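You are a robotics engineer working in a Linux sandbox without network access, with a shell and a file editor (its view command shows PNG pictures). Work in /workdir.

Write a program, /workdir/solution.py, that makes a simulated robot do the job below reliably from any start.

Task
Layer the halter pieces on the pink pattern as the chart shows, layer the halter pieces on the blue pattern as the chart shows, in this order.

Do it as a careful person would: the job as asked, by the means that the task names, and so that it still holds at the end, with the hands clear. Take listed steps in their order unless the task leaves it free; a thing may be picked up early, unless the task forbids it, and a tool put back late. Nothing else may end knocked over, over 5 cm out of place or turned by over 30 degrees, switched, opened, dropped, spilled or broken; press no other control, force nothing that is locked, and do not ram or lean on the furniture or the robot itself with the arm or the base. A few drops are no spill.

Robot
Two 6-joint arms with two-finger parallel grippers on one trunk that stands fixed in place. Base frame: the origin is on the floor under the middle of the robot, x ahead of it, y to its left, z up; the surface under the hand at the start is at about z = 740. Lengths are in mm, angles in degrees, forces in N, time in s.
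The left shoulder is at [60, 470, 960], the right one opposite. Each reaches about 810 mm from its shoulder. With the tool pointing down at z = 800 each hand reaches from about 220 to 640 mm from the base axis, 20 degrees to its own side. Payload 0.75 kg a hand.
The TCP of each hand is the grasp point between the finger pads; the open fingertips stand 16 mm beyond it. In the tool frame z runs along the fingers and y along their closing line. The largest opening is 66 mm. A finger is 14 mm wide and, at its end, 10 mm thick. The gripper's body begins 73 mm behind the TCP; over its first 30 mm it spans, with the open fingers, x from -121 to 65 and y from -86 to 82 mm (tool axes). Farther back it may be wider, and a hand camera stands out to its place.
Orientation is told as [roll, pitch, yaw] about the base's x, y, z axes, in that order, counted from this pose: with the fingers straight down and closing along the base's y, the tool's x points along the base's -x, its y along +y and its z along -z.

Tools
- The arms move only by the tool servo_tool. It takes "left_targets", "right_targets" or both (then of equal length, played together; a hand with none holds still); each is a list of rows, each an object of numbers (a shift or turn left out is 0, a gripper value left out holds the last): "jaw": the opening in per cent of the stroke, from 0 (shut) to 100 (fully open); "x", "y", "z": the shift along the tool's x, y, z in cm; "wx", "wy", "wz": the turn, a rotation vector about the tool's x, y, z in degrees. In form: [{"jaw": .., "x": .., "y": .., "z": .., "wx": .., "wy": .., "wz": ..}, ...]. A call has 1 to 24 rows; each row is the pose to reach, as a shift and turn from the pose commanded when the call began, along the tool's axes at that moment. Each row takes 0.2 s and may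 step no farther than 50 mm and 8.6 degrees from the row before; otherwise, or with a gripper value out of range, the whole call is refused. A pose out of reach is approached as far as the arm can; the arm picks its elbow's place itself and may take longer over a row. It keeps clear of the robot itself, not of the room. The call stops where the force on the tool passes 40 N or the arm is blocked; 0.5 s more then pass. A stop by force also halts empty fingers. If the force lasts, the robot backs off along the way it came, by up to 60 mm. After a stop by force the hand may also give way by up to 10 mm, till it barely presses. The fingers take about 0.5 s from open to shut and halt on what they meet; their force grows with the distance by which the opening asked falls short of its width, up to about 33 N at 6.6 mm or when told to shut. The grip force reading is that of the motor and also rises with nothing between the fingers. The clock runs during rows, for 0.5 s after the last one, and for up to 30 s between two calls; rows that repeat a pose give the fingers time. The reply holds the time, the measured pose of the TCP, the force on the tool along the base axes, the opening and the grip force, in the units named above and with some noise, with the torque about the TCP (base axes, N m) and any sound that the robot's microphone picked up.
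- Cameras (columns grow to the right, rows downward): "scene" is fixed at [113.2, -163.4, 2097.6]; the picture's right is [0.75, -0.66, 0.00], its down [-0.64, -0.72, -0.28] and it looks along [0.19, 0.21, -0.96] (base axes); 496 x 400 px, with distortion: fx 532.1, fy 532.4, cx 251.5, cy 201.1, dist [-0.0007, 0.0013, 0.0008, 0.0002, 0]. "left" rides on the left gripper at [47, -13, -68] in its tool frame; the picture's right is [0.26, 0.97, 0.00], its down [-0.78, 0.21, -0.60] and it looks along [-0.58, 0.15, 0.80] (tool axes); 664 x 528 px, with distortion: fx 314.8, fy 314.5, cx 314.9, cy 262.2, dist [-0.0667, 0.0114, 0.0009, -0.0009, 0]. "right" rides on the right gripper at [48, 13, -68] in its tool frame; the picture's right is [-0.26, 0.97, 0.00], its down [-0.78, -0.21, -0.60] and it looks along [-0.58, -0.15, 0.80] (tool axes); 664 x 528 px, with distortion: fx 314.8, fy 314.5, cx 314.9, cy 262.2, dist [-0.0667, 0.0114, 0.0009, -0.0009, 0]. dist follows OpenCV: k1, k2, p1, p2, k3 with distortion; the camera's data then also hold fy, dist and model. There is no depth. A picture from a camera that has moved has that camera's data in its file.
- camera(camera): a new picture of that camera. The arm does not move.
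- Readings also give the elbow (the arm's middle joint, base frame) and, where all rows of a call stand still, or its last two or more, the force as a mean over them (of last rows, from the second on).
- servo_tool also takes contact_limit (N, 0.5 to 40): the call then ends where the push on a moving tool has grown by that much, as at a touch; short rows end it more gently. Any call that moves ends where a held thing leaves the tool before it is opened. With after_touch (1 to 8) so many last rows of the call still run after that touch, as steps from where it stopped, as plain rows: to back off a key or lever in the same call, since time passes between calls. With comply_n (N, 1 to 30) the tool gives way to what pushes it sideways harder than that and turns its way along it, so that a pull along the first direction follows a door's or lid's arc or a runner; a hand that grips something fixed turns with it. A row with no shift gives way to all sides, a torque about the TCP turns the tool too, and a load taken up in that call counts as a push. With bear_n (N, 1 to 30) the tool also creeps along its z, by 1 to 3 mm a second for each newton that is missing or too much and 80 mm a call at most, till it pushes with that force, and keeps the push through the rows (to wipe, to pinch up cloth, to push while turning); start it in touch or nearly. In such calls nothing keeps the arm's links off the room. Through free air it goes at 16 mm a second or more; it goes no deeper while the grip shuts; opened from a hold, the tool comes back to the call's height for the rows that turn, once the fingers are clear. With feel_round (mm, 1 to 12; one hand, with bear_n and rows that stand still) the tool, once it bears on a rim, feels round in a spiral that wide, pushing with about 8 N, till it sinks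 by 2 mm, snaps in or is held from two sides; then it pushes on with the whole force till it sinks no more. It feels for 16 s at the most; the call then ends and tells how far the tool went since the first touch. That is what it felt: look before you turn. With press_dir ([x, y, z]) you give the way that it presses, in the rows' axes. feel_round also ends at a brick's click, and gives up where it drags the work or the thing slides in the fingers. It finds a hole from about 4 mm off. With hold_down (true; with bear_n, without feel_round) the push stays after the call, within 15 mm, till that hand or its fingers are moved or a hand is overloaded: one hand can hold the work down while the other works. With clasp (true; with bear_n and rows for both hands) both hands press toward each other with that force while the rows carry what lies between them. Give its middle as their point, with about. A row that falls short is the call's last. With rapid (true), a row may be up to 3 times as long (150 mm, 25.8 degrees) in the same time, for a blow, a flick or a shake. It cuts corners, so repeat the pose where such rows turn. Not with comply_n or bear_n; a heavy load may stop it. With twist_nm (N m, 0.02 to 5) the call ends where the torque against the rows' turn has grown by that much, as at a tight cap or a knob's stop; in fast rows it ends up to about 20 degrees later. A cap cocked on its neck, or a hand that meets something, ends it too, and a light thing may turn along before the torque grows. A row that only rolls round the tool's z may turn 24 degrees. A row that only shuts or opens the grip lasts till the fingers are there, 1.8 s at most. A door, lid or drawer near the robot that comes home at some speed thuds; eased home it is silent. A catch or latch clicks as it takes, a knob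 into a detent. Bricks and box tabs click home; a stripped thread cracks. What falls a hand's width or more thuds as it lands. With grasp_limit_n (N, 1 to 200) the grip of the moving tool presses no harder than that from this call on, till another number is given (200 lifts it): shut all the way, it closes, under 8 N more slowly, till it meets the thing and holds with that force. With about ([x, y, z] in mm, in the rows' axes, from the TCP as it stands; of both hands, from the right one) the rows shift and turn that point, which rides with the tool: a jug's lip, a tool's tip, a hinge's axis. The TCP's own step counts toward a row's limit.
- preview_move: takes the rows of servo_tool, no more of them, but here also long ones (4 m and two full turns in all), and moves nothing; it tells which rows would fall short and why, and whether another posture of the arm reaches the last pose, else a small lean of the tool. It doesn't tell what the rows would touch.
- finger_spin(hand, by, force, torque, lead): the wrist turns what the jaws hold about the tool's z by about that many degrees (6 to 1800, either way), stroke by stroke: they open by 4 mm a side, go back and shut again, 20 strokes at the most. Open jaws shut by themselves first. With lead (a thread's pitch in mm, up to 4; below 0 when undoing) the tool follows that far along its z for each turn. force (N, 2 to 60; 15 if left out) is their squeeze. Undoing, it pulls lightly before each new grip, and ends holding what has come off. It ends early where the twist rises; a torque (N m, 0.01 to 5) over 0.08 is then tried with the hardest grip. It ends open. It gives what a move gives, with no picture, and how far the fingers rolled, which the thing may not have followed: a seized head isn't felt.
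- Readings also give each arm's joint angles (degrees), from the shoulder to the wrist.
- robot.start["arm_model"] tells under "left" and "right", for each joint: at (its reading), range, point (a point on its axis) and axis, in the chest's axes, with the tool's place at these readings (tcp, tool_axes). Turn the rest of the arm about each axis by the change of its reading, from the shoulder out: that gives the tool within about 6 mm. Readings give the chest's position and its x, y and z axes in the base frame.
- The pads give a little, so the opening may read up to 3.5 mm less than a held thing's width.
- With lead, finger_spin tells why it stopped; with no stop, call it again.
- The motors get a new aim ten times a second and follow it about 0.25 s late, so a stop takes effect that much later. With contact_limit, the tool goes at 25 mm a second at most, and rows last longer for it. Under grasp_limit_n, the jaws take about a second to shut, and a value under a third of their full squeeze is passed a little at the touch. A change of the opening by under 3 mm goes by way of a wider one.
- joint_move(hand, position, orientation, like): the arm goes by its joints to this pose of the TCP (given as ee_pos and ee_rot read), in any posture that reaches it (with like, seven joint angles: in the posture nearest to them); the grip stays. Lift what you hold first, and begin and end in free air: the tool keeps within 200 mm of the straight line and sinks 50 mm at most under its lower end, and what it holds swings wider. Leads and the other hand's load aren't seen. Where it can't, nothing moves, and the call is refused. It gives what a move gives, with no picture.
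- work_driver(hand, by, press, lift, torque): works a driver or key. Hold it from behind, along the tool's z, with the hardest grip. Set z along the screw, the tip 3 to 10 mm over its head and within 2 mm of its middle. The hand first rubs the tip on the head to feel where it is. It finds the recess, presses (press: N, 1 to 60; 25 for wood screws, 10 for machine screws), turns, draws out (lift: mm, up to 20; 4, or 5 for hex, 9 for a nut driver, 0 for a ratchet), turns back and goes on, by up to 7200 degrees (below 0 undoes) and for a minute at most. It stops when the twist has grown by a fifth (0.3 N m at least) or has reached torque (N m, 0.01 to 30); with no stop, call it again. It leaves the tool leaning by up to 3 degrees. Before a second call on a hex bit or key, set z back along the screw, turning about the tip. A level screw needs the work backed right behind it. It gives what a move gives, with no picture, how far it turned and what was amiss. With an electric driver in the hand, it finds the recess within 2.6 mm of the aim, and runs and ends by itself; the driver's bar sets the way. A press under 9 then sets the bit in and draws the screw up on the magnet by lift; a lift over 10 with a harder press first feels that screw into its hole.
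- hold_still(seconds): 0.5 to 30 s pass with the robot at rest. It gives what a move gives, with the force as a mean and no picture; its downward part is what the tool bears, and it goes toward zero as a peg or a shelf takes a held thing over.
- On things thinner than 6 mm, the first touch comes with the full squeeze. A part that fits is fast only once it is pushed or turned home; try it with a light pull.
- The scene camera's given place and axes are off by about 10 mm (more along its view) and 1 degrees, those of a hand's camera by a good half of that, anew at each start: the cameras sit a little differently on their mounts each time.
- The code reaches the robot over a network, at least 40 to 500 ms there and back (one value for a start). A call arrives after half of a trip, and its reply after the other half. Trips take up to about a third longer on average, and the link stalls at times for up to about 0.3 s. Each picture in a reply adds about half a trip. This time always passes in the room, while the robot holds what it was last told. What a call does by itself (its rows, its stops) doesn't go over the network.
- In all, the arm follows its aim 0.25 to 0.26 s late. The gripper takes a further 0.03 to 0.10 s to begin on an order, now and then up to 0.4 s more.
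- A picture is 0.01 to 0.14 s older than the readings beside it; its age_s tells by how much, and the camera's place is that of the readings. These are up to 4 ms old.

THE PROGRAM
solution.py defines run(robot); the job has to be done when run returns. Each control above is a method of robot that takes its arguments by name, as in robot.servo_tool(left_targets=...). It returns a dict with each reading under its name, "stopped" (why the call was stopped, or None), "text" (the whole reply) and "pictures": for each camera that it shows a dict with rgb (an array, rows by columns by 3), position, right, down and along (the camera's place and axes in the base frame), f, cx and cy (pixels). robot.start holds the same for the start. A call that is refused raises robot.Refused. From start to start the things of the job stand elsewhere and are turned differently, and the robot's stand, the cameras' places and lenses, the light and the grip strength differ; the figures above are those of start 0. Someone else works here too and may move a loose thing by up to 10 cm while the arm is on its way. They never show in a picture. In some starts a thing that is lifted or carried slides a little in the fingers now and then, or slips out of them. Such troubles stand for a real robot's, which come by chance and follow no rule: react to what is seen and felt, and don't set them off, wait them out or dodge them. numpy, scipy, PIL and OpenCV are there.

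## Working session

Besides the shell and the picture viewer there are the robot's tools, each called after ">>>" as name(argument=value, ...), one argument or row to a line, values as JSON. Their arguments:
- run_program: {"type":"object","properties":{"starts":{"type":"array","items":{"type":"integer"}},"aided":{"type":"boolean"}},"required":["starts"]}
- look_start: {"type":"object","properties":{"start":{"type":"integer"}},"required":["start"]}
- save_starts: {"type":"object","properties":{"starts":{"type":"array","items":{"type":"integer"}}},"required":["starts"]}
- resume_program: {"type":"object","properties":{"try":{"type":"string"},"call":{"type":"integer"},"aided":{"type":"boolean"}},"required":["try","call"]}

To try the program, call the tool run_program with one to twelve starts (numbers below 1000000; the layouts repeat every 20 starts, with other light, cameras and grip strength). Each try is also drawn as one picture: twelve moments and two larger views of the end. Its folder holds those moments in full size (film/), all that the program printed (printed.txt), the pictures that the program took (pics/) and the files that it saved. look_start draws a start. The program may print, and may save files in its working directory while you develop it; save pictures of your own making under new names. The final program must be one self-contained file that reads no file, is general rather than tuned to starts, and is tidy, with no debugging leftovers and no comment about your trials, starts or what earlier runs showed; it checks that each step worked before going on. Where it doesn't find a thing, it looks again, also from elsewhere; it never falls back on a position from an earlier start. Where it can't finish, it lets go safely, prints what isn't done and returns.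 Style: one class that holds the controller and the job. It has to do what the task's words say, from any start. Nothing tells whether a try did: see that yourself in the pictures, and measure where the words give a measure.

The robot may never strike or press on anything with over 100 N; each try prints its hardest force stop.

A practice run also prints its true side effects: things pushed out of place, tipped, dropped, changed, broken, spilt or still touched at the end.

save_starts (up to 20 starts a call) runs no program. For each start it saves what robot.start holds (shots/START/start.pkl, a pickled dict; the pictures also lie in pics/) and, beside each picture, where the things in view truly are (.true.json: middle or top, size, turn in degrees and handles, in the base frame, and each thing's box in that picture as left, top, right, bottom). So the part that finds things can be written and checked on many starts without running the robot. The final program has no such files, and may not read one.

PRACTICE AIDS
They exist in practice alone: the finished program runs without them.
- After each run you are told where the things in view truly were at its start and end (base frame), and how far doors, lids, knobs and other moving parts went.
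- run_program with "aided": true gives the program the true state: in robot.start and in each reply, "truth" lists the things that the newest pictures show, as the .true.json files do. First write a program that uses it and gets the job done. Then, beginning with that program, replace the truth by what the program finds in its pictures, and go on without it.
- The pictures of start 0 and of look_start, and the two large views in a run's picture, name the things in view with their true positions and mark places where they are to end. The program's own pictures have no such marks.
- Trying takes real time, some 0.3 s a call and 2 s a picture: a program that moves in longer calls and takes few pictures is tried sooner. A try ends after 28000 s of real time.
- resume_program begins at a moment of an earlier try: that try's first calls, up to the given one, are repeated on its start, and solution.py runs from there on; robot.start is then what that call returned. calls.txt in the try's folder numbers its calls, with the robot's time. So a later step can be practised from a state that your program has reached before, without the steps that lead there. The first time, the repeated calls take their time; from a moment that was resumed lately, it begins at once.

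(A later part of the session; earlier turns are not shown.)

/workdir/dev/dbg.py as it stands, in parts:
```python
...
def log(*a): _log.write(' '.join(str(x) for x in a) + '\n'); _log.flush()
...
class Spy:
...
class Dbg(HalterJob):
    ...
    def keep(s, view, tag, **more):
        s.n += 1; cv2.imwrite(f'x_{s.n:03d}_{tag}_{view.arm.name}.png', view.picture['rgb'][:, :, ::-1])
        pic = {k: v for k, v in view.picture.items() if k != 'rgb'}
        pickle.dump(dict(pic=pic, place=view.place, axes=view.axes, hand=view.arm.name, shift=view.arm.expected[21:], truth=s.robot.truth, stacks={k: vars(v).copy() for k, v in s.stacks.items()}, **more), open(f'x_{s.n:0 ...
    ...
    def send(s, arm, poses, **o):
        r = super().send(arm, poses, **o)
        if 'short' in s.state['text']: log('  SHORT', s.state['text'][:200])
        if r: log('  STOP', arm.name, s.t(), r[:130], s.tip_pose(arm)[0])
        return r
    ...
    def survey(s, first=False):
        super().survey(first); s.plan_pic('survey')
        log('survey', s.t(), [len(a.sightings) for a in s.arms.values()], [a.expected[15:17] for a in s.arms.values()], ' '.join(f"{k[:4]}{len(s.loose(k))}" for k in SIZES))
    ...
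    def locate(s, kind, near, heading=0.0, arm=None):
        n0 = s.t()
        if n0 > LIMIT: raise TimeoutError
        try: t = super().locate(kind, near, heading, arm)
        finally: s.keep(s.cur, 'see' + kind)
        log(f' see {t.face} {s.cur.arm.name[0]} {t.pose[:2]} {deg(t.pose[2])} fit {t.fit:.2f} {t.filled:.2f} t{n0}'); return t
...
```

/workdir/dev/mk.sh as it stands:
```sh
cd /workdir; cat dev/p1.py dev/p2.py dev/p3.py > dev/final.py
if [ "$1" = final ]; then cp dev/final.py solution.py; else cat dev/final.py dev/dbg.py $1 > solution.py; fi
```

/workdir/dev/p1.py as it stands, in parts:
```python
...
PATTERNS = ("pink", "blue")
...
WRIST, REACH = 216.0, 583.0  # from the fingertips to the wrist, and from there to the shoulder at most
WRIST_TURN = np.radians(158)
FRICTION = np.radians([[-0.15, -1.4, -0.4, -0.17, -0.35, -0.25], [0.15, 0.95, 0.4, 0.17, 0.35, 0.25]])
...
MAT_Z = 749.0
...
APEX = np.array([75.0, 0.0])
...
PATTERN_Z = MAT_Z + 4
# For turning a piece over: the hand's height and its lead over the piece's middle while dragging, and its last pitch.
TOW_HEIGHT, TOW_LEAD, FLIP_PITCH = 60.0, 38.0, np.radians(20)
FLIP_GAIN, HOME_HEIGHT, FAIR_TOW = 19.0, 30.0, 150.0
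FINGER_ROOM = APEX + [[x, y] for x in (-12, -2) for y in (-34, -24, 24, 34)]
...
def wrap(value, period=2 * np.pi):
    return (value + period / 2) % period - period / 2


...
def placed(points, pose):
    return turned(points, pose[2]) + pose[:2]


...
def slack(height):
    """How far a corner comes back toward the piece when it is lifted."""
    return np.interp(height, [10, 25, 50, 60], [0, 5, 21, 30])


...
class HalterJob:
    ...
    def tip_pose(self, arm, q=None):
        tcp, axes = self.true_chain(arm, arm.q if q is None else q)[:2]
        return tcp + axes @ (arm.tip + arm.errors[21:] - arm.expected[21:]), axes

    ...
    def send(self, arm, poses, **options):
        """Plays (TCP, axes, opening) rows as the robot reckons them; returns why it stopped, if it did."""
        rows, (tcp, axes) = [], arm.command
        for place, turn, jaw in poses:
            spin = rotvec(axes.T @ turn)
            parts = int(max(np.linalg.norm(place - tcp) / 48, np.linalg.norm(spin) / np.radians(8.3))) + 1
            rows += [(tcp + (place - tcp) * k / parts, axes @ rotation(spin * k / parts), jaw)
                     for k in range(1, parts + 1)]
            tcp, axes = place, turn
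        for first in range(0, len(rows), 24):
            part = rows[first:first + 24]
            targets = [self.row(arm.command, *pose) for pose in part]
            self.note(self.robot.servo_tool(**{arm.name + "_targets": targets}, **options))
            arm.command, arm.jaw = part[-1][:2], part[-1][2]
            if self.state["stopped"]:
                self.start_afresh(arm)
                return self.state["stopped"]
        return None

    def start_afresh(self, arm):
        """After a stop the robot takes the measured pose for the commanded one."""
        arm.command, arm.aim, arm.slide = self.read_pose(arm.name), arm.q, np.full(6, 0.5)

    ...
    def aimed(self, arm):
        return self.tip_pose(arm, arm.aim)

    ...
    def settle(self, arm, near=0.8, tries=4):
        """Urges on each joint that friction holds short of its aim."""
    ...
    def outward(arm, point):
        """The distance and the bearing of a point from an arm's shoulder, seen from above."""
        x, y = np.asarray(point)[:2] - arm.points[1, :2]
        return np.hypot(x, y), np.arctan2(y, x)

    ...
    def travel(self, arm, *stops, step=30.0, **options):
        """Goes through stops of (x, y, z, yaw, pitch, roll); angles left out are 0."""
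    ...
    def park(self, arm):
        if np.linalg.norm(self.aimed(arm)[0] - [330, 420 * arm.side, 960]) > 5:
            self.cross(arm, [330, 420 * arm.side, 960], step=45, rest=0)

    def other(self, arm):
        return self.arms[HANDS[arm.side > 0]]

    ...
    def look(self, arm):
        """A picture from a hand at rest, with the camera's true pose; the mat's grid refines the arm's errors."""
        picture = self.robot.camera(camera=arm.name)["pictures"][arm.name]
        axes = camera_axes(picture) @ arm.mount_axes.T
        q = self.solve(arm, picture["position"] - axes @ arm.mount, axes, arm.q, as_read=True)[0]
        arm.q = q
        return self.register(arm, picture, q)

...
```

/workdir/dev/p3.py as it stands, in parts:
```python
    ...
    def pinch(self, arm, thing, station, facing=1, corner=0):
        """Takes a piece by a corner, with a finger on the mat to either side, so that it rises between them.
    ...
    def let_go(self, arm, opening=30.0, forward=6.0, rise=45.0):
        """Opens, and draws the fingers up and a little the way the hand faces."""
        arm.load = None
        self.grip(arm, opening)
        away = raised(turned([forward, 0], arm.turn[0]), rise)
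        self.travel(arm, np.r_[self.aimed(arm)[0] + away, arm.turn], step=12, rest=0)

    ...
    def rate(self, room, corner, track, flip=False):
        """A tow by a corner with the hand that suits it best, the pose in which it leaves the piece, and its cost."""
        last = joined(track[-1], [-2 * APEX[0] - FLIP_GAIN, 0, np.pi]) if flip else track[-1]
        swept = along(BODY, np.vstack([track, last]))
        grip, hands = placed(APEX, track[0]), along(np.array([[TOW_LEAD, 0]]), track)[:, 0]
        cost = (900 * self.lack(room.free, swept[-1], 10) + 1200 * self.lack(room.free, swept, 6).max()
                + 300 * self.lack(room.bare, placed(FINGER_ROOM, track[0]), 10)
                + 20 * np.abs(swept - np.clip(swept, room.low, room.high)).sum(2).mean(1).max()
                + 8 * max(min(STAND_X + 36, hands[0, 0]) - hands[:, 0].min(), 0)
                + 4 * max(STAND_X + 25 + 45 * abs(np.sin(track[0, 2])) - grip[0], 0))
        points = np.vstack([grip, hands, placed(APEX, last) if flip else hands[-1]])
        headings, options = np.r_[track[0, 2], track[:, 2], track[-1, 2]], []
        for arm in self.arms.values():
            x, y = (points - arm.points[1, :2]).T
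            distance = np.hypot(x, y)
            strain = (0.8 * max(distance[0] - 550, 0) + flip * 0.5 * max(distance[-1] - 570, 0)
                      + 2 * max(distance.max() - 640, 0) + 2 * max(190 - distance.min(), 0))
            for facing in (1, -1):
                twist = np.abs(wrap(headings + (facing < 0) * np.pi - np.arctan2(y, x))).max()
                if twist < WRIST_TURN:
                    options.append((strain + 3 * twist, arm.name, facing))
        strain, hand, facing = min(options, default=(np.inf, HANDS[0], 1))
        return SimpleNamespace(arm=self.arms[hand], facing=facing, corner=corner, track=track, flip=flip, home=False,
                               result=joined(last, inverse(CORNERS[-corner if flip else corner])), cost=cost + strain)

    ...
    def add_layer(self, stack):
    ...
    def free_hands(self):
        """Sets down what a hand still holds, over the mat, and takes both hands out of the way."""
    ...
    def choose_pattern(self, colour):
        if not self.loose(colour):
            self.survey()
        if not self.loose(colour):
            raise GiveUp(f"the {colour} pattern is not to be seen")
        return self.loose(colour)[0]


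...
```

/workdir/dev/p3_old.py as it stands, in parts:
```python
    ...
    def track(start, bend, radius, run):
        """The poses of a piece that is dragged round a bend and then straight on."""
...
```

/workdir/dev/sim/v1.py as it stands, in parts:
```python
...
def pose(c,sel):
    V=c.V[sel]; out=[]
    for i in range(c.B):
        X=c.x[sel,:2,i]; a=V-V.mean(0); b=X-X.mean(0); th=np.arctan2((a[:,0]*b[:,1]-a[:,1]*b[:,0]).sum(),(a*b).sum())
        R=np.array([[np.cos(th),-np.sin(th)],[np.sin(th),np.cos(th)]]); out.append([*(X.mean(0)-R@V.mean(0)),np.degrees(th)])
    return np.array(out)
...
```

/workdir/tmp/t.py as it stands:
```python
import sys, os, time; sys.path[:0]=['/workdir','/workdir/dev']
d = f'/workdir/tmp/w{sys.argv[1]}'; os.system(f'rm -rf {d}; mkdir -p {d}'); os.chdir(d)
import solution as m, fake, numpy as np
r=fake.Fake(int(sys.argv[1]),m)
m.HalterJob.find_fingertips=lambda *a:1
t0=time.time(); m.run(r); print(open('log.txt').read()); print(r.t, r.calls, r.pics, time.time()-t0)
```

```bash
cd /workdir && python - <<'E'
import re
p=open('dev/p1.py').read()
p=p.replace('''            if self.state["stopped"]:
                self.start_afresh(arm)
                return self.state["stopped"]
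        return None
''','''            stopped = self.state["stopped"] or ("out of reach" in self.state["text"] and "the pose is out of reach")
            if stopped:
                self.start_afresh(arm)
                return stopped
        return None
''')
p=p.replace("WRIST_TURN = np.radians(158)","WRIST_TURN = np.radians(168)")
p=p.replace("return np.interp(height, [10, 25, 50, 60], [0, 5, 21, 30])","return np.interp(height, [10, 25, 50, 60, 80, 100], [0, 5, 21, 30, 48, 67])")
open('dev/p1.py','w').write(p)
p=open('dev/p3.py').read()
p=p.replace('''            for facing in (1, -1):
                twist = np.abs(wrap(headings + (facing < 0) * np.pi - np.arctan2(y, x))).max()
                if twist < WRIST_TURN:
                    options.append((strain + 3 * twist, arm.name, facing))
''','''            for facing in (1, -1) if flip else (1,):
                twist = np.abs(np.unwrap(wrap(headings + (facing < 0) * np.pi - np.arctan2(y, x))))
                if twist[0] < WRIST_TURN - 0.1 and twist.max() < WRIST_TURN + 0.2:
                    options.append((strain + 3 * twist.max() + 200 * max(twist.max() - WRIST_TURN, 0), arm.name, facing))
''')
open('dev/p3.py','w').write(p)
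p=open('dev/dbg.py').read()
p=p.replace("""        if 'short' in s.state['text']: log('  SHORT', s.state['text'][:200])\n""","""        if 'out of reach' in s.state['text']: log('  SHORT', s.state['text'].split('out of reach')[1].split('\\n')[0][35:200])\n""")
open('dev/dbg.py','w').write(p)
E
sed -i 's/FLIP_GAIN, HOME_HEIGHT, FAIR_TOW = 19.0, 30.0, 150.0/FLIP_GAIN, HOME_HEIGHT, FAIR_TOW = 35.0, 30.0, 150.0/' dev/p1.py
cat > dev/e20.py <<'E'


class Ex(Dbg):
    def pick(s, name, values):
        v = values[s.rng.integers(len(values))]; s.picks.append(f'{name} {v}'); return v
    def choice(s, name, value): return {'lay': 14.0}.get(name, value)
    def lies_on(s, arm, kind, stack):
        s.ok = super().lies_on(arm, kind, stack); return True
    def worst_miss(s, pose, stack): return min(Dbg.worst_miss(pose, stack), 3.1)
    def snap(s, arm, tag, **k): s.keep(s.look(arm), tag, tip=s.tip_pose(arm), end=s.towed.track[-1], corner=s.towed.corner, hold=vars(s.hold), **k)
    def tow(s, piece, tow, stack):
        s.towed = tow; s.picks = []; arm, track = tow.arm, tow.track
        s.park(s.other(arm))
        hold = s.hold = s.pinch(arm, piece, station=7.0, facing=tow.facing, corner=tow.corner)
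        yaw, pitch, _ = arm.turn
        yaw -= wrap(yaw - track[0, 2] - (tow.facing < 0) * np.pi) + track[0, 2]
        def stop(pose, floor, h, lean, less=0.0):
            at = placed([hold.at[0] - slack(h) - less, hold.at[1]], pose); b = s.outward(arm, at)[1]
            return np.r_[at, floor + h, b + np.clip(yaw + pose[2] - b, -WRIST_TURN, WRIST_TURN), lean]
        end = track[-1]
        if tow.flip:
            s.travel(arm, *[stop(pose, MAT_Z, 60, pitch * max(1 - 1.5 * k / 12, 0)) for k, pose in enumerate(track)][::2], step=11, rest=2)
            lean = s.pick('lean', [20, 30]); z = s.pick('z', [18, 26])
            arc = ((-30, 68, 0.25), (30, 62, 0.75), (60, 45, 1), (85, 28, 1), (104, z, 1))
            s.travel(arm, *[np.r_[placed(-APEX - [past, 0], end), MAT_Z + z, yaw + end[2], -tow.facing * np.radians(lean) * share] for past, z, share in arc], step=10, rest=2)
            s.settle(arm, 2, 2); s.snap(arm, 'flip'); log('  flip', *s.picks, 'miss', s.tip_pose(arm)[0] - s.aimed(arm)[0])
            HalterJob.let_go(s, arm, opening=50, forward=-30 * tow.facing, rise=42); return
        H = s.pick('H', [60, 80]); iron = s.pick('iron', [0, 0, 1]); R = s.pick('R', [35, 45]); log('  home', *s.picks)
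        lean = np.radians(24); shares = np.linspace(0, 1, len(track)); top = PATTERN_Z if tow.home else MAT_Z
        floors = MAT_Z + (top - MAT_Z) * np.minimum(2 * shares, 1)
        s.travel(arm, stop(track[0], MAT_Z, 30, pitch), stop(track[0], MAT_Z, H, lean), step=11, rest=2); s.snap(arm, 'start', floor=MAT_Z)
        s.travel(arm, *[stop(pose, floor, H, lean) for pose, floor in zip(track, floors)][2::2], step=11, rest=2)
        s.settle(arm); s.snap(arm, 'end', floor=top)
        if iron:
            s.travel(arm, stop(end, top, 85, lean / 2, 20), stop(end, top, 85, 0, 60), step=10, rest=2); s.snap(arm, 'iron', floor=top)
            s.travel(arm, stop(end, top, 85, lean / 2, 20), stop(end, top, 60, lean, 4), step=10)
        last = lean * np.interp(placed(APEX, end)[0], [200, 240], [0, 0.6])
        s.travel(arm, *([stop(end, top, 60, lean, 2)] if H > 60 and not iron else []), stop(end, top, R, last, 2), step=6, rest=2)
        s.settle(arm); s.snap(arm, 'low', floor=top)
        HalterJob.let_go(s, arm, opening=16, forward=0)
    def run(s):
        s.rng = np.random.default_rng(int(s.robot.start['pictures']['left']['rgb'].sum()))
        s.survey(first=True)
        for colour in PATTERNS:
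            pattern = s.locate(colour, s.choose_pattern(colour).middle)
            s.stacks[colour] = SimpleNamespace(colour=colour, pose=pattern.pose, layers=0)
        try:
            stack = s.stacks['pink']; s.add_layer(stack); stack.layers = 2; s.add_layer(stack)
            s.add_layer(s.stacks['blue'])
        except GiveUp as e: log('gave up', e)
        s.free_hands()
LIMIT = 450
def run(robot):
    try: Ex(Spy(robot)).run()
    except Exception: log(traceback.format_exc()[-900:])
E
sh dev/mk.sh dev/e20.py; (OMP_NUM_THREADS=1 python tmp/t.py 3 | cut -c1-170 > tmp/o3.txt &  OMP_NUM_THREADS=1 python tmp/t.py 2 | cut -c1-170 > tmp/o2.txt; wait); grep -v "steer\|pinch" tmp/o3.txt | head -50;  grep "tow\|Error\|TROUBLE" tmp/o2.txt
```

```text
survey 47 [8, 8] [array([0., 0.]), array([0., 0.])] gold2 mesh2 lini2 cup2 pink1 blue1
 see pink l [311.4 142.5] -0.0 fit 0.88 1.00 t47
 see blue r [ 311.3 -202.5] 0.0 fit 0.88 1.00 t53
 see glitter l [311.8 315.8] -180.0 fit 0.99 1.00 t58
  tow flip l corner 0 facing -1 bend 72.0 cost 137 to [314.7 343.5] 72.0
  flip lean 20 z 18 miss [ 1.3  0.8 -0.2]
 see plain l [314.7 327.9] 70.9 fit 0.99 1.00 t98
  tow home l corner -1 facing 1 bend -70.9 cost 89 to [311.4 142.5] -0.0
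  home H 80 iron 1 R 45
RESULT pink gold False [0. 0.] -0.0 f 0.00 0.00  axle [-0.  0.] corner [-0.  0.] t147
 see lining r [311.7 -29.8] -0.0 fit 0.99 1.00 t147
  held [ 0.5 -0.4] -0.1 worst 0.7
RESULT pink lining True [1.9 0.4] -0.2 f 0.62 0.85  t216
 see glitter r [487.5 -30. ] 180.0 fit 0.99 1.00 t216
  tow flip r corner 0 facing -1 bend 60.0 cost 169 to [360.  -48.8] 60.0
  flip lean 20 z 18 miss [-2.3 -0.5 -7.2]
 see plain r [357.4 -72.5] 57.9 fit 0.98 1.00 t259
  tow home r corner -1 facing 1 bend -57.8 cost 279 to [ 311.3 -202.5] 0.0
  home H 80 iron 0 R 45
RESULT blue gold False [ 0. -0.] -0.0 f 0.00 0.00  axle [-0.  0.] corner [-0.  0.] t307

309.1999999999955 152 43 56.909507513046265
  tow flip l corner 0 facing -1 bend 72.0 cost 163 to [314.7 493.5] 72.0
  tow home l corner -1 facing 1 bend -69.3 cost 91 to [311.4 292.5] -0.0
  tow flip l corner 0 facing -1 bend -12.0 cost 99 to [478.9 129.6] -12.0
  tow home l corner -1 facing 1 bend 12.0 cost 81 to [311.3 -52.5] -0.0
```

```bash
cd /workdir && python - <<'E'
p=open('dev/p3.py').read()
p=p.replace("for facing in (1, -1) if flip else (1,):","for facing in (1, -1):")
p=p.replace("options.append((strain + 3 * twist.max() + 200 * max(twist.max() - WRIST_TURN, 0), arm.name, facing))",
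"options.append((strain + 3 * twist.max() + 200 * max(twist.max() - WRIST_TURN, 0) + 25 * (facing < 0 and not flip), arm.name, facing))")
open('dev/p3.py','w').write(p)
p=open('dev/e20.py').read()
p=p.replace("stop(pose, MAT_Z, 60, pitch * max(1 - 1.5 * k / 12, 0))","stop(pose, MAT_Z, H, pitch * max(1 - 1.5 * k / 12, 0))")
p=p.replace("        if tow.flip:\n","        if tow.flip:\n            H = s.pick('H', [60, 80])\n")
p=p.replace("arc = ((-30, 68, 0.25)","arc = ((-30, 38 + H / 2, 0.25)")
p=p.replace("lean = np.radians(24);","lean = np.radians(24) * (tow.facing > 0);")
open('dev/e20.py','w').write(p)
E
sed -i 's/FLIP_GAIN, HOME_HEIGHT, FAIR_TOW = 35.0/FLIP_GAIN, HOME_HEIGHT, FAIR_TOW = 28.0/; s/TOW_HEIGHT, TOW_LEAD, FLIP_PITCH = 60.0, 38.0/TOW_HEIGHT, TOW_LEAD, FLIP_PITCH = 60.0, 34.0/' dev/p1.py
sh dev/mk.sh dev/e20.py; (OMP_NUM_THREADS=1 python tmp/t.py 3 | cut -c1-170 > tmp/o3.txt &  OMP_NUM_THREADS=1 python tmp/t.py 15 | cut -c1-170 > tmp/o2.txt; wait);  grep -h "tow\|Error\|TROUBLE" tmp/o3.txt tmp/o2.txt
```

```text
  tow flip l corner 0 facing -1 bend 60.0 cost 122 to [342.5 361.4] 60.0
  tow home l corner -1 facing 1 bend -56.6 cost 51 to [311.4 142.5] -0.0
  tow flip r corner 0 facing -1 bend 0.0 cost 162 to [445.6 -30. ] -0.0
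  tow home r corner -1 facing -1 bend -0.3 cost 53 to [ 311.3 -202.5] 0.0
  tow flip l corner 0 facing -1 bend 60.0 cost 122 to [392.5 461.4] 60.0
  tow home l corner -1 facing 1 bend -53.4 cost 42 to [361.4 242.5] -0.0
  tow flip l corner 0 facing -1 bend 0.0 cost 200 to [475.5  70.1] -0.0
  tow home r corner -1 facing -1 bend 0.3 cost 72 to [ 361.3 -102.5] -0.0
```

>>> run_program(
  starts=[1,3,4,5,6,0,2,7,12,15,16,8],
  aided=true,
)

```text
start 1: the program ran to its end; ended at 348 s after 196 calls; force stops 2, the hardest at 40 N; side effects: none; picture: runs/025_start1/film.png
truly, at the start (base frame, mm): gold piece middle [330.0, 316.0, 750.0]; gold piece middle [505.0, -30.0, 750.0]; mesh piece middle [471.0, 143.0, 750.0]; mesh piece middle [294.0, -376.0, 750.0]; lining piece middle [295.0, -30.0, 750.0]; lining piece middle [470.0, -203.0, 750.0]; triangle cup middle [476.0, 316.0, 763.0]; triangle cup middle [476.0, -376.0, 763.0]; pink pattern middle [312.0, 143.0, 751.0], turned -90.0 degrees; blue pattern middle [312.0, -203.0, 751.0], turned -90.0 degrees; green work board middle [400.0, -30.0, 744.0], turned -90.0 degrees; black thumb nut middle [715.0, -230.0, 1175.0], turned -90.0 degrees; black thumb nut middle [715.0, -290.0, 1175.0], turned -90.0 degrees; chart middle [754.0, -207.0, 873.0], turned -85.0 degrees; winder bed middle [760.0, -30.0, 1200.0], turned -90.0 degrees
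truly, at the end (base frame, mm): gold piece middle [280.0, 130.0, 754.0]; gold piece middle [304.0, -203.0, 764.0]; mesh piece middle [471.0, 143.0, 750.0]; mesh piece middle [295.0, -376.0, 750.0]; lining piece middle [295.0, 144.0, 756.0]; lining piece middle [471.0, -203.0, 750.0]; triangle cup middle [476.0, 316.0, 763.0]; triangle cup middle [476.0, -376.0, 763.0]; pink pattern middle [312.0, 143.0, 751.0], turned -90.0 degrees; blue pattern middle [312.0, -203.0, 751.0], turned -90.0 degrees; skirt on a hanger middle [548.0, -775.0, 1092.0], turned -178.0 degrees

start 3: the program ran to its end; ended at 350 s after 205 calls; force stops 2, the hardest at 40 N; side effects: none; picture: runs/025_start3/film.png
truly, at the start (base frame, mm): gold piece middle [330.0, 316.0, 750.0]; gold piece middle [505.0, -30.0, 750.0]; mesh piece middle [471.0, 143.0, 750.0]; mesh piece middle [294.0, -376.0, 750.0]; lining piece middle [295.0, -30.0, 750.0]; lining piece middle [470.0, -203.0, 750.0]; triangle cup middle [476.0, 316.0, 763.0]; triangle cup middle [476.0, -376.0, 763.0]; pink pattern middle [312.0, 143.0, 751.0], turned -90.0 degrees; blue pattern middle [312.0, -203.0, 751.0], turned -90.0 degrees; green work board middle [400.0, -30.0, 744.0], turned -90.0 degrees; black thumb nut middle [715.0, -230.0, 1175.0], turned -90.0 degrees; black thumb nut middle [715.0, -290.0, 1175.0], turned -90.0 degrees
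truly, at the end (base frame, mm): gold piece middle [288.0, 122.0, 754.0]; gold piece middle [301.0, -202.0, 760.0]; mesh piece middle [471.0, 143.0, 750.0]; mesh piece middle [295.0, -376.0, 750.0]; lining piece middle [299.0, 145.0, 756.0]; lining piece middle [471.0, -203.0, 750.0]; triangle cup middle [476.0, 316.0, 763.0]; triangle cup middle [476.0, -376.0, 763.0]; pink pattern middle [312.0, 143.0, 751.0], turned -90.0 degrees; blue pattern middle [312.0, -203.0, 751.0], turned -90.0 degrees; skirt on a hanger middle [548.0, -775.0, 1092.0], turned -178.0 degrees; chart middle [716.0, -222.0, 873.0], turned -88.0 degrees; black thumb nut middle [715.0, -290.0, 1175.0], turned -90.0 degrees

start 4: the program ran to its end; ended at 465 s after 251 calls; force stops 2, the hardest at 40 N; side effects: none; picture: runs/025_start4/film.png
truly, at the start (base frame, mm): gold piece middle [330.0, 316.0, 750.0]; gold piece middle [505.0, -30.0, 750.0]; mesh piece middle [471.0, 143.0, 750.0]; mesh piece middle [294.0, -376.0, 750.0]; lining piece middle [295.0, -30.0, 750.0]; lining piece middle [470.0, -203.0, 750.0]; triangle cup middle [476.0, 316.0, 763.0]; triangle cup middle [476.0, -376.0, 763.0]; pink pattern middle [312.0, 143.0, 751.0], turned -90.0 degrees; blue pattern middle [312.0, -203.0, 751.0], turned -90.0 degrees; green work board middle [400.0, -30.0, 744.0], turned -90.0 degrees; black thumb nut middle [715.0, -230.0, 1175.0], turned -90.0 degrees
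truly, at the end (base frame, mm): gold piece middle [375.0, 102.0, 762.0]; gold piece middle [307.0, -208.0, 760.0]; mesh piece middle [471.0, 143.0, 750.0]; mesh piece middle [295.0, -376.0, 750.0]; lining piece middle [296.0, 139.0, 755.0]; lining piece middle [465.0, -204.0, 750.0]; triangle cup middle [476.0, 316.0, 763.0]; triangle cup middle [476.0, -376.0, 763.0]; pink pattern middle [312.0, 143.0, 751.0], turned -90.0 degrees; blue pattern middle [312.0, -203.0, 751.0], turned -90.0 degrees; skirt on a hanger middle [548.0, -775.0, 1092.0], turned -178.0 degrees

start 5: the program ran to its end; ended at 338 s after 210 calls; force stops 2, the hardest at 40 N; side effects: none; picture: runs/025_start5/film.png
truly, at the start (base frame, mm): gold piece middle [329.0, 316.0, 750.0]; gold piece middle [505.0, -30.0, 750.0]; mesh piece middle [471.0, 143.0, 750.0]; mesh piece middle [295.0, -376.0, 750.0]; lining piece middle [295.0, -30.0, 750.0]; lining piece middle [471.0, -203.0, 750.0]; triangle cup middle [476.0, 316.0, 763.0]; triangle cup middle [476.0, -376.0, 763.0]; pink pattern middle [312.0, 143.0, 751.0], turned -90.0 degrees; blue pattern middle [312.0, -203.0, 751.0], turned -90.0 degrees; green work board middle [400.0, -30.0, 744.0], turned -90.0 degrees; black thumb nut middle [715.0, -230.0, 1175.0], turned -90.0 degrees
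truly, at the end (base frame, mm): gold piece middle [350.0, 112.0, 761.0]; gold piece middle [279.0, -203.0, 758.0]; mesh piece middle [471.0, 143.0, 750.0]; mesh piece middle [295.0, -376.0, 750.0]; lining piece middle [298.0, 143.0, 758.0]; lining piece middle [471.0, -203.0, 750.0]; triangle cup middle [476.0, 316.0, 763.0]; triangle cup middle [476.0, -376.0, 763.0]; pink pattern middle [312.0, 143.0, 751.0], turned -90.0 degrees; blue pattern middle [312.0, -203.0, 751.0], turned -90.0 degrees; skirt on a hanger middle [548.0, -775.0, 1092.0], turned -178.0 degrees

start 6: the program ran to its end; ended at 459 s after 259 calls; force stops 1, the hardest at 40 N; side effects: none; picture: runs/025_start6/film.png
truly, at the start (base frame, mm): gold piece middle [330.0, 316.0, 750.0]; gold piece middle [505.0, -30.0, 750.0]; mesh piece middle [471.0, 143.0, 750.0]; mesh piece middle [294.0, -376.0, 750.0]; lining piece middle [295.0, -30.0, 750.0]; lining piece middle [470.0, -203.0, 750.0]; triangle cup middle [476.0, 316.0, 763.0]; triangle cup middle [476.0, -376.0, 763.0]; pink pattern middle [312.0, 143.0, 751.0], turned -90.0 degrees; blue pattern middle [312.0, -203.0, 751.0], turned -90.0 degrees; green work board middle [400.0, -30.0, 744.0], turned -90.0 degrees
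truly, at the end (base frame, mm): gold piece middle [291.0, 127.0, 756.0]; gold piece middle [292.0, -219.0, 756.0]; mesh piece middle [471.0, 143.0, 750.0]; mesh piece middle [295.0, -376.0, 750.0]; lining piece middle [290.0, 143.0, 760.0]; lining piece middle [471.0, -203.0, 750.0]; triangle cup middle [476.0, 316.0, 763.0]; triangle cup middle [476.0, -376.0, 763.0]; pink pattern middle [312.0, 143.0, 751.0], turned -90.0 degrees; blue pattern middle [312.0, -203.0, 751.0], turned -90.0 degrees; skirt on a hanger middle [548.0, -775.0, 1092.0], turned -178.0 degrees; black thumb nut middle [715.0, -290.0, 1175.0], turned -90.0 degrees

start 0: the program ran to its end; ended at 430 s after 256 calls; force stops 5, the hardest at 40 N; side effects: none; picture: runs/025_start0/film.png
truly, at the start (base frame, mm): gold piece middle [379.0, 466.0, 750.0]; gold piece middle [555.0, 120.0, 750.0]; mesh piece middle [521.0, 293.0, 750.0]; mesh piece middle [345.0, -226.0, 750.0]; lining piece middle [345.0, 120.0, 750.0]; lining piece middle [521.0, -53.0, 750.0]; triangle cup middle [526.0, 466.0, 763.0]; triangle cup middle [526.0, -226.0, 763.0]; pink pattern middle [362.0, 293.0, 751.0], turned -90.0 degrees; blue pattern middle [362.0, -53.0, 751.0], turned -90.0 degrees; green work board middle [450.0, 120.0, 744.0], turned -90.0 degrees; black thumb nut middle [765.0, -80.0, 1175.0], turned -90.0 degrees; black thumb nut middle [765.0, -140.0, 1175.0], turned -90.0 degrees
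truly, at the end (base frame, mm): gold piece middle [334.0, 264.0, 758.0]; gold piece middle [333.0, -60.0, 754.0]; mesh piece middle [521.0, 293.0, 750.0]; mesh piece middle [345.0, -226.0, 750.0]; lining piece middle [343.0, 302.0, 760.0]; lining piece middle [521.0, -53.0, 750.0]; triangle cup middle [526.0, 466.0, 763.0]; triangle cup middle [526.0, -226.0, 763.0]; pink pattern middle [362.0, 293.0, 751.0], turned -90.0 degrees; blue pattern middle [362.0, -53.0, 751.0], turned -90.0 degrees; skirt on a hanger middle [598.0, -625.0, 1092.0], turned -178.0 degrees; green work board middle [450.0, 120.0, 744.0], turned -90.0 degrees; blouse on a hanger middle [594.0, -702.0, 1118.0], turned 178.0 degrees

start 2: the program ran to its end; ended at 420 s after 244 calls; force stops 2, the hardest at 40 N; side effects: ht gold is still touched; picture: runs/025_start2/film.png
truly, at the start (base frame, mm): gold piece middle [329.0, 466.0, 750.0]; gold piece middle [505.0, 120.0, 750.0]; mesh piece middle [471.0, 293.0, 750.0]; mesh piece middle [295.0, -226.0, 750.0]; lining piece middle [295.0, 120.0, 750.0]; lining piece middle [471.0, -53.0, 750.0]; triangle cup middle [476.0, 466.0, 763.0]; triangle cup middle [476.0, -226.0, 763.0]; pink pattern middle [312.0, 293.0, 751.0], turned -90.0 degrees; blue pattern middle [312.0, -53.0, 751.0], turned -90.0 degrees; green work board middle [400.0, 120.0, 744.0], turned -90.0 degrees; chart middle [729.0, -34.0, 873.0], turned -85.0 degrees
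truly, at the end (base frame, mm): gold piece middle [328.0, 387.0, 881.0]; gold piece middle [505.0, 120.0, 750.0]; mesh piece middle [471.0, 293.0, 750.0]; mesh piece middle [295.0, -226.0, 750.0]; lining piece middle [295.0, 120.0, 750.0]; lining piece middle [471.0, -53.0, 750.0]; triangle cup middle [476.0, 466.0, 763.0]; triangle cup middle [476.0, -226.0, 763.0]; pink pattern middle [312.0, 293.0, 751.0], turned -90.0 degrees; blue pattern middle [312.0, -53.0, 751.0], turned -90.0 degrees; skirt on a hanger middle [548.0, -625.0, 1092.0], turned -178.0 degrees; green work board middle [400.0, 120.0, 744.0], turned -90.0 degrees; blouse on a hanger middle [544.0, -702.0, 1118.0], turned 178.0 degrees

start 7: the program ran to its end; ended at 323 s after 197 calls; force stops 2, the hardest at 40 N; side effects: none; picture: runs/025_start7/film.png
truly, at the start (base frame, mm): gold piece middle [329.0, 466.0, 750.0]; gold piece middle [505.0, 120.0, 750.0]; mesh piece middle [471.0, 293.0, 750.0]; mesh piece middle [295.0, -226.0, 750.0]; lining piece middle [295.0, 120.0, 750.0]; lining piece middle [471.0, -53.0, 750.0]; triangle cup middle [476.0, 466.0, 763.0]; triangle cup middle [476.0, -226.0, 763.0]; pink pattern middle [312.0, 293.0, 751.0], turned -90.0 degrees; blue pattern middle [312.0, -53.0, 751.0], turned -90.0 degrees; green work board middle [400.0, 120.0, 744.0], turned -90.0 degrees; chart middle [756.0, -65.0, 873.0], turned -85.0 degrees; black thumb nut middle [715.0, -80.0, 1175.0], turned -90.0 degrees; black thumb nut middle [715.0, -140.0, 1175.0], turned -90.0 degrees
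truly, at the end (base frame, mm): gold piece middle [283.0, 275.0, 754.0]; gold piece middle [286.0, -61.0, 754.0]; mesh piece middle [471.0, 293.0, 750.0]; mesh piece middle [295.0, -226.0, 750.0]; lining piece middle [295.0, 294.0, 755.0]; lining piece middle [471.0, -53.0, 750.0]; triangle cup middle [476.0, 466.0, 763.0]; triangle cup middle [476.0, -226.0, 763.0]; pink pattern middle [312.0, 293.0, 751.0], turned -90.0 degrees; blue pattern middle [312.0, -53.0, 751.0], turned -90.0 degrees; skirt on a hanger middle [548.0, -625.0, 1092.0], turned -178.0 degrees; green work board middle [400.0, 120.0, 744.0], turned -90.0 degrees; blouse on a hanger middle [544.0, -702.0, 1118.0], turned 178.0 degrees

start 12: the program ran to its end; ended at 387 s after 210 calls; force stops 2, the hardest at 40 N; side effects: none; picture: runs/025_start12/film.png
truly, at the start (base frame, mm): gold piece middle [329.0, 416.0, 750.0]; gold piece middle [505.0, 70.0, 750.0]; mesh piece middle [471.0, 243.0, 750.0]; mesh piece middle [295.0, -276.0, 750.0]; lining piece middle [295.0, 70.0, 750.0]; lining piece middle [471.0, -103.0, 750.0]; triangle cup middle [476.0, 416.0, 763.0]; triangle cup middle [476.0, -276.0, 763.0]; pink pattern middle [312.0, 243.0, 751.0], turned -90.0 degrees; blue pattern middle [312.0, -103.0, 751.0], turned -90.0 degrees; green work board middle [400.0, 70.0, 744.0], turned -90.0 degrees; black thumb nut middle [715.0, -130.0, 1175.0], turned -90.0 degrees; black thumb nut middle [715.0, -190.0, 1175.0], turned -90.0 degrees
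truly, at the end (base frame, mm): gold piece middle [310.0, 231.0, 760.0]; gold piece middle [282.0, -97.0, 760.0]; mesh piece middle [471.0, 243.0, 750.0]; mesh piece middle [295.0, -276.0, 750.0]; lining piece middle [290.0, 241.0, 763.0]; lining piece middle [471.0, -103.0, 750.0]; triangle cup middle [476.0, 416.0, 763.0]; triangle cup middle [476.0, -276.0, 763.0]; pink pattern middle [312.0, 243.0, 751.0], turned -90.0 degrees; blue pattern middle [312.0, -103.0, 751.0], turned -90.0 degrees; skirt on a hanger middle [548.0, -675.0, 1092.0], turned -178.0 degrees; green work board middle [400.0, 70.0, 744.0], turned -90.0 degrees

start 15: the program ran to its end; ended at 464 s after 271 calls; force stops 4, the hardest at 40 N; side effects: none; picture: runs/025_start15/film.png
truly, at the start (base frame, mm): gold piece middle [380.0, 416.0, 750.0]; gold piece middle [555.0, 70.0, 750.0]; mesh piece middle [521.0, 243.0, 750.0]; mesh piece middle [344.0, -276.0, 750.0]; lining piece middle [345.0, 70.0, 750.0]; lining piece middle [521.0, -103.0, 750.0]; triangle cup middle [526.0, 416.0, 763.0]; triangle cup middle [526.0, -276.0, 763.0]; pink pattern middle [362.0, 243.0, 751.0], turned -90.0 degrees; blue pattern middle [362.0, -103.0, 751.0], turned -90.0 degrees; green work board middle [450.0, 70.0, 744.0], turned -90.0 degrees; black thumb nut middle [765.0, -130.0, 1175.0], turned -90.0 degrees
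truly, at the end (base frame, mm): gold piece middle [391.0, 222.0, 761.0]; gold piece middle [470.0, 62.0, 750.0]; mesh piece middle [521.0, 243.0, 750.0]; mesh piece middle [345.0, -276.0, 750.0]; lining piece middle [347.0, 240.0, 759.0]; lining piece middle [521.0, -103.0, 750.0]; triangle cup middle [526.0, 416.0, 763.0]; triangle cup middle [526.0, -276.0, 763.0]; pink pattern middle [362.0, 243.0, 751.0], turned -90.0 degrees; blue pattern middle [362.0, -103.0, 751.0], turned -90.0 degrees; green work board middle [450.0, 70.0, 744.0], turned -90.0 degrees; chart middle [792.0, -129.0, 873.0], turned -83.0 degrees; skirt on a hanger middle [598.0, -675.0, 1092.0], turned -178.0 degrees

start 16: the program ran to its end; ended at 468 s after 255 calls; force stops 0; side effects: none; picture: runs/025_start16/film.png
truly, at the start (base frame, mm): gold piece middle [280.0, 366.0, 750.0]; gold piece middle [455.0, 20.0, 750.0]; mesh piece middle [421.0, 193.0, 750.0]; mesh piece middle [244.0, -326.0, 750.0]; lining piece middle [245.0, 20.0, 750.0]; lining piece middle [421.0, -153.0, 750.0]; triangle cup middle [426.0, 366.0, 763.0]; triangle cup middle [426.0, -326.0, 763.0]; pink pattern middle [262.0, 193.0, 751.0], turned -90.0 degrees; blue pattern middle [262.0, -153.0, 751.0], turned -90.0 degrees; green work board middle [350.0, 20.0, 744.0], turned -90.0 degrees; black thumb nut middle [665.0, -180.0, 1175.0], turned -90.0 degrees; black thumb nut middle [665.0, -240.0, 1175.0], turned -90.0 degrees; winder bed middle [710.0, 20.0, 1200.0], turned -90.0 degrees; long green board middle [730.0, 20.0, 1174.0], turned -90.0 degrees; stop latch middle [725.0, -304.0, 1173.0], turned -90.0 degrees
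truly, at the end (base frame, mm): gold piece middle [280.0, 366.0, 750.0]; gold piece middle [455.0, 20.0, 750.0]; mesh piece middle [421.0, 193.0, 750.0]; mesh piece middle [244.0, -326.0, 750.0]; lining piece middle [245.0, 20.0, 750.0]; lining piece middle [421.0, -153.0, 750.0]; triangle cup middle [426.0, 366.0, 763.0]; triangle cup middle [426.0, -326.0, 763.0]; pink pattern middle [262.0, 193.0, 751.0], turned -90.0 degrees; blue pattern middle [262.0, -153.0, 751.0], turned -90.0 degrees; green work board middle [350.0, 20.0, 744.0], turned -90.0 degrees

start 8: the program ran to its end; ended at 450 s after 281 calls; force stops 4, the hardest at 40 N; side effects: none; picture: runs/025_start8/film.png
truly, at the start (base frame, mm): gold piece middle [329.0, 316.0, 750.0]; gold piece middle [505.0, -30.0, 750.0]; mesh piece middle [471.0, 143.0, 750.0]; mesh piece middle [295.0, -376.0, 750.0]; lining piece middle [295.0, -30.0, 750.0]; lining piece middle [471.0, -203.0, 750.0]; triangle cup middle [476.0, 316.0, 763.0]; triangle cup middle [476.0, -376.0, 763.0]; pink pattern middle [312.0, 143.0, 751.0], turned -90.0 degrees; blue pattern middle [312.0, -203.0, 751.0], turned -90.0 degrees; green work board middle [400.0, -30.0, 744.0], turned -90.0 degrees; empty bobbin middle [715.0, 150.0, 1175.0], turned -90.0 degrees; brass thumb nut middle [715.0, 205.0, 1175.0], turned -90.0 degrees; black thumb nut middle [715.0, -230.0, 1175.0], turned -90.0 degrees; tension spring middle [715.0, 260.0, 1177.0], turned -90.0 degrees; black thumb nut middle [715.0, -290.0, 1175.0], turned -90.0 degrees
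truly, at the end (base frame, mm): gold piece middle [373.0, 131.0, 762.0]; gold piece middle [290.0, -188.0, 764.0]; mesh piece middle [471.0, 143.0, 750.0]; mesh piece middle [295.0, -376.0, 750.0]; lining piece middle [300.0, 144.0, 757.0]; lining piece middle [471.0, -203.0, 750.0]; triangle cup middle [476.0, 316.0, 763.0]; triangle cup middle [476.0, -376.0, 763.0]; pink pattern middle [312.0, 143.0, 751.0], turned -90.0 degrees; blue pattern middle [312.0, -203.0, 751.0], turned -90.0 degrees; skirt on a hanger middle [548.0, -775.0, 1092.0], turned -178.0 degrees; spool cap middle [715.0, 315.0, 1175.0], turned -90.0 degrees
```

```bash
cd /workdir; for s in 1 3 4 5 6 0 2 7 12 15 8; do echo "== $s"; grep "tow\|flip\|home\|see plain\|gold\|SHORT\|TROUBLE" runs/025_start$s/log.txt | sed 's/<run_path>.//; s/ cost [0-9]*//; s/corner [-0-9]* facing/f/' | cut -c1-140 | head -13; done; head -12 runs/025_start16/log.txt | cut -c1-170
```

```text
== 1
survey 65 [8, 8] [array([0., 0.]), array([0., 0.])] gold2 mesh2 lini2 cup2 pink1 blue1
  tow flip l f -1 bend 60.0 to [340.4 359.9] 60.0
  flip H 60 lean 30 z 18 miss [ 1.3 -0.4 -0.4]
 see plain l [344.2 347.6] 64.1 fit 0.97 1.00 t119
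  tow home l f 1 bend -64.2 to [309.1 141.2] -0.0
  home H 80 iron 1 R 45
RESULT pink gold False [-0.5 -6.9] -1.1 f 0.27 0.60 true [-15. -13.] top 758.0 axle [5.8 3.8] corner [5.7 1.4] t172
  tow flip r f -1 bend -12.0 to [426.9 -16.1] -11.8
  flip H 80 lean 30 z 18 miss [ 1.7 -0.5  0.5]
 see plain l [449.9  -1. ] -10.3 fit 0.94 1.00 t289
  tow home r f -1 bend 10.2 to [ 309.3 -204.8] -0.1
  home H 80 iron 0 R 45
RESULT blue gold False [-7.8  4.1] 0.7 f 0.05 0.13 true [9. 0.] top 791.0 axle [ 0.8 -9.1] corner [ 0.8 -7.7] t345
== 3
survey 65 [8, 8] [array([0., 0.]), array([0., 0.])] gold2 mesh2 lini2 cup2 pink1 blue1
  tow flip l f -1 bend 60.0 to [341.8 356.2] 60.0
  flip H 80 lean 20 z 26 miss [ 1.1  0.2 -1.4]
 see plain l [334.3 370.2] 57.4 fit 0.59 0.98 t126
  tow home l f 1 bend -57.4 to [310.5 137.5] -0.0
  home H 60 iron 0 R 45
RESULT pink gold False [-6.1 -4.6] -2.9 f 0.26 0.59 true [ -7. -21.] top 759.0 axle [ 6.4 -1.4] corner [ 6.2 -7.6] t182
  tow flip r f -1 bend 0.0 to [425.4 -35.3] -0.1
  flip H 60 lean 20 z 26 miss [ 1.  -0.1  0.9]
 see plain r [435.7 -43.6] 2.0 fit 0.96 1.00 t303
  tow home r f -1 bend -2.0 to [ 310.7 -208.5] -0.1
  home H 60 iron 0 R 45
RESULT blue gold False [-0.3  0.4] -0.5 f 0.06 0.20 true [6. 1.] top 779.0 axle [-0.3 -0.2] corner [-0.3 -1.3] t346
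== 4
survey 67 [8, 8] [array([0., 0.]), array([0., 0.])] gold2 mesh2 lini2 cup2 pink1 blue1
  tow flip l f -1 bend 60.0 to [342.9 358.3] 59.9
  flip H 60 lean 30 z 18 miss [-1.4  0.1 -0.9]
 see plain l [342.9 351.2] 58.4 fit 0.97 1.00 t124
  tow home l f 1 bend -58.4 to [311.7 139.5] 0.0
  home H 80 iron 0 R 45
RESULT pink gold False [2.4 2.5] 3.6 f 0.14 0.37 true [ -1. -24.] top 781.0 axle [-2.4 -0.8] corner [-2.7  6.8] t177
  tow flip r f -1 bend 60.0 to [357.4 -57.7] 59.6
  flip H 60 lean 30 z 26 miss [ 1.7 -1.3  1.6]
 see plain r [367.7 -56.9] 61.2 fit 0.98 1.00 t410
  tow home r f 1 bend -61.3 to [ 311.8 -206.5] -0.1
  home H 80 iron 0 R 35
RESULT blue gold False [-0.5  0.8] 0.9 f 0.09 0.30 true [12. -5.] top 781.0 axle [-0.2 -1.2] corner [-0.2  0.7] t460
== 5
survey 60 [8, 8] [array([0., 0.]), array([0., 0.])] gold2 mesh2 lini2 cup2 pink1 blue1
  tow flip l f -1 bend 60.0 to [345.  362.6] 59.9
  flip H 60 lean 30 z 18 miss [-0.1  0.4 -1.9]
 see plain l [345.5 356. ] 58.7 fit 0.98 1.00 t117
  tow home l f 1 bend -58.7 to [313.5 144.1] 0.0
  home H 80 iron 1 R 35
RESULT pink gold False [2.1 0.3] -0.2 f 0.06 0.25 true [  4. -24.] top 782.0 axle [-1.4  1.7] corner [-1.4  1.3] t170
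  tow flip r f -1 bend 0.0 to [428.8 -29. ] 0.3
  flip H 80 lean 20 z 26 miss [ 0.5 -1.5  3.5]
 see plain r [457.8  -8.3] 4.4 fit 0.16 0.22 t282
  tow home r f -1 bend -4.4 to [ 313.7 -202. ] -0.0
  home H 80 iron 1 R 45
RESULT blue gold False [  1.7 -10.8] -10.1 f 0.20 0.27 true [-16.   0.] top 784.0 axle [ 6.1 11.8] corner [ 4.2 -9.3] t335
== 6
survey 65 [8, 8] [array([0., 0.]), array([0., 0.])] gold2 mesh2 lini2 cup2 pink1 blue1
  tow flip l f -1 bend 60.0 to [341.2 361.9] 60.0
  flip H 80 lean 30 z 26 miss [0.6 0.7 0.3]
 see plain l [343.1 362.5] 57.9 fit 0.96 1.00 t123
  tow home l f 1 bend -57.9 to [310.1 143.2] 0.0
  home H 60 iron 0 R 45
RESULT pink gold False [-0.9 -0.1] 4.0 f 0.33 0.56 true [ -5. -16.] top 775.0 axle [ 1.6 -2.4] corner [1.3 6.1] t176
  tow flip r f -1 bend -12.0 to [437.3 -13.2] -12.1
  flip H 60 lean 20 z 18 miss [-1.3  0.5 -1.8]
 see plain r [446.2  -5.3] -11.8 fit 0.96 1.00 t403
  tow home r f -1 bend 11.8 to [ 310.2 -202.7] -0.0
  home H 80 iron 1 R 45
RESULT blue gold False [-1.  -2.2] 1.6 f 0.21 0.41 true [ -3. -16.] top 771.0 axle [ 2.8 -0.4] corner [2.8 2.9] t455
== 0
survey 62 [8, 7] [array([0., 0.]), array([0., 0.])] gold2 mesh2 lini2 cup2 pink1 blue1
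  tow flip l f -1 bend 60.0 to [395.5 513.3] 59.9
  flip H 80 lean 30 z 26 miss [0.3 1.4 1.7]
 see plain l [402.3 510.8] 68.3 fit 0.88 0.98 t118
  tow home l f 1 bend -68.3 to [364.  294.8] -0.1
  home H 80 iron 1 R 35
RESULT pink gold False [-6.2 -4.6] 1.3 f 0.14 0.52 true [-13. -29.] top 773.0 axle [ 7.5 -3.4] corner [ 7.5 -0.6] t173
  tow flip l f -1 bend -12.0 to [521. 129.] -12.0
  flip H 60 lean 30 z 26 miss [ 0.7 -0.6 -1.2]
 see plain l [533.4 116. ] -11.1 fit 0.98 1.00 t377
  tow home l f 1 bend 11.1 to [364.3 -51.4] -0.0
  home H 60 iron 0 R 35
RESULT blue gold False [-2.9  1.8] 6.2 f 0.32 0.60 true [-12.  -7.] top 758.0 axle [ 1.7 -6. ] corner [1.  7.1] t425
== 2
survey 61 [8, 8] [array([0., 0.]), array([0., 0.])] gold2 mesh3 lini2 cup2 pink1 blue1
  tow flip l f -1 bend 60.0 to [343.  508.4] 60.0
  flip H 60 lean 30 z 18 miss [ 0.2 -0.8 -0.1]
 see plain l [334.5 508.9] 52.8 fit 0.29 0.39 t120
  tow home l f 1 bend -52.8 to [311.8 289.7] 0.0
  home H 80 iron 0 R 45
TROUBLE Dropped: the gold piece slipped from the fingers
survey 200 [21, 13] [array([0., 0.]), array([0., 0.])] gold2 mesh3 lini2 cup2 pink1 blue1
TROUBLE GiveUp: the gold piece is not where it was
survey 253 [30, 17] [array([0., 0.]), array([0., 0.])] gold2 mesh3 lini2 cup2 pink1 blue1
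TROUBLE GiveUp: the gold piece is not where it was
survey 306 [39, 21] [array([0., 0.]), array([0., 0.])] gold2 mesh3 lini2 cup2 pink1 blue1
TROUBLE GiveUp: the gold piece is not where it was
== 7
survey 61 [8, 7] [array([0., 0.]), array([0., 0.])] gold2 mesh3 lini3 cup2 pink1 blue1
  tow flip l f -1 bend 60.0 to [342.8 507.6] 60.0
  flip H 60 lean 20 z 18 miss [ 1.3 -0.8 -1.3]
 see plain l [352.8 505.8] 57.2 fit 0.92 1.00 t113
  tow home l f 1 bend -57.2 to [311.7 288.8] 0.0
  home H 60 iron 0 R 45
RESULT pink gold False [-1.8 -1.8] 2.0 f 0.17 0.56 true [-12. -18.] top 757.0 axle [ 3.  -1.4] corner [2.9 2.7] t161
  tow flip l f -1 bend -12.0 to [478.  124.4] -12.0
  flip H 60 lean 20 z 18 miss [ 0.2  1.1 -4.7]
 see plain l [504.4 122. ] -11.1 fit 0.25 0.29 t263
  tow home l f 1 bend 11.1 to [311.8 -57.1] -0.0
  home H 60 iron 0 R 45
RESULT blue gold False [-9.1 -7. ] 3.1 f 0.78 1.00 true [-9. -8.] top 757.0 axle [11.6 -5.3] corner [11.5  1.3] t318
== 12
survey 70 [8, 8] [array([0., 0.]), array([0., 0.])] gold2 mesh2 lini2 cup2 pink1 blue1
  tow flip l f -1 bend 60.0 to [337.2 456.2] 59.8
  flip H 80 lean 30 z 26 miss [ 1.4 -0.5 -0.6]
 see plain l [338.1 462.1] 64.0 fit 0.94 1.00 t142
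  tow home l f 1 bend -64.0 to [305.8 237.7] 0.0
  home H 60 iron 0 R 45
RESULT pink gold False [-0.1 -1.4] 0.2 f 0.16 0.40 true [ -4. -12.] top 776.0 axle [1.2 0.6] corner [1.2 1. ] t193
  tow flip l f -1 bend 0.0 to [420.8  64.6] -0.1
  flip H 60 lean 20 z 26 miss [-0.3 -0.1  0.3]
 see plain l [459.4  71.8] 6.1 fit 0.92 1.00 t312
  tow home r f -1 bend -6.2 to [ 306.  -108.3] -0.0
  home H 60 iron 1 R 45
RESULT blue gold False [ 2.6 -4.1] 1.5 f 0.37 0.47 true [-13.   6.] top 776.0 axle [2.5 3.7] corner [2.4 6.9] t382
== 15
survey 63 [8, 7] [array([0., 0.]), array([0., 0.])] gold2 mesh3 lini2 cup2 pink1 blue1
  tow flip l f -1 bend 48.0 to [414.7 460.6] 48.0
  flip H 80 lean 30 z 26 miss [-1.1 -0.5 -1.7]
 see plain l [426.1 460.5] 52.3 fit 0.93 1.00 t124
  tow home l f 1 bend -52.3 to [359.2 241.3] -0.0
TROUBLE GiveUp: the fingers got no firm hold of the gold piece
survey 197 [17, 12] [array([0., 0.]), array([0., 0.])] gold2 mesh3 lini2 cup2 pink1 blue1
 see plain l [427.9 458.5] 55.5 fit 0.94 1.00 t197
  tow home l f 1 bend -55.5 to [359.2 241.3] -0.0
  home H 80 iron 0 R 35
RESULT pink gold False [ 0.4 -1. ] -1.4 f 0.15 0.41 true [ -3. -21.] top 780.0 axle [0.3 1.5] corner [ 0.3 -1.4] t252
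  tow flip l f -1 bend 0.0 to [474.   68.3] 0.0
  flip H 80 lean 30 z 26 miss [-0.  -0.4  1.7]
== 8
survey 62 [8, 8] [array([0., 0.]), array([0., 0.])] gold2 mesh2 lini2 cup2 pink1 blue1
  tow flip l f -1 bend 60.0 to [344.  359.8] 59.9
  flip H 80 lean 20 z 26 miss [-0.6 -0.2  0.9]
 see plain l [351.1 354.6] 62.1 fit 0.96 1.00 t114
  tow home l f 1 bend -62.0 to [312.7 141.2] 0.1
  home H 80 iron 0 R 45
RESULT pink gold False [0.5 3.5] -3.0 f 0.19 0.25 true [-5. -8.] top 782.0 axle [-4.  -0.1] corner [-4.1 -6.4] t167
  tow flip r f -1 bend 0.0 to [427.7 -31.8] 0.2
  flip H 60 lean 30 z 26 miss [ 0.1 -0.9 -2. ]
 see plain r [457.8 -25.1] 2.0 fit 0.94 1.00 t316
  tow home r f -1 bend -2.1 to [ 312.9 -204.8] -0.1
TROUBLE GiveUp: the fingers got no firm hold of the gold piece
survey 389 [22, 21] [array([0., 0.]), array([0., 0.])] gold1 mesh2 lini1 cup2 pink0 blue1
survey 73 [8, 8] [array([0., 0.]), array([0., 0.])] gold2 mesh2 lini2 cup2 pink1 blue1
 see pink l [258.5 190.6] 0.0 fit 0.91 1.00 t73
 see blue r [ 258.6 -155.4] -0.1 fit 0.88 1.00 t80
 see glitter l [258.9 363.8] -180.0 fit 0.95 1.00 t88
  tow flip l corner 0 facing -1 bend 72.0 cost 203 to [265.9 403.9] 72.0
  SHORT  row 2 (row 2: the arm would meet the robot's body; short by 10.0 mm and 0.0 degrees)
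  STOP left 106 the pose is out of reach [190.4 362.1 775.2]
  SHORT  row 1 (row 1: the arm would meet the robot's body; short by 7.0 mm and 1.0 degrees)
  STOP left 108 the pose is out of reach [190.2 362.2 775.1]
  SHORT  row 1 (row 1: the arm would meet the robot's body; short by 7.0 mm and 1.0 degrees)
  STOP left 109 the pose is out of reach [189.9 362.3 774.9]
  SHORT  row 1 (row 1: the arm would meet the robot's body; short by 17.0 mm and 1.0 degrees)
```

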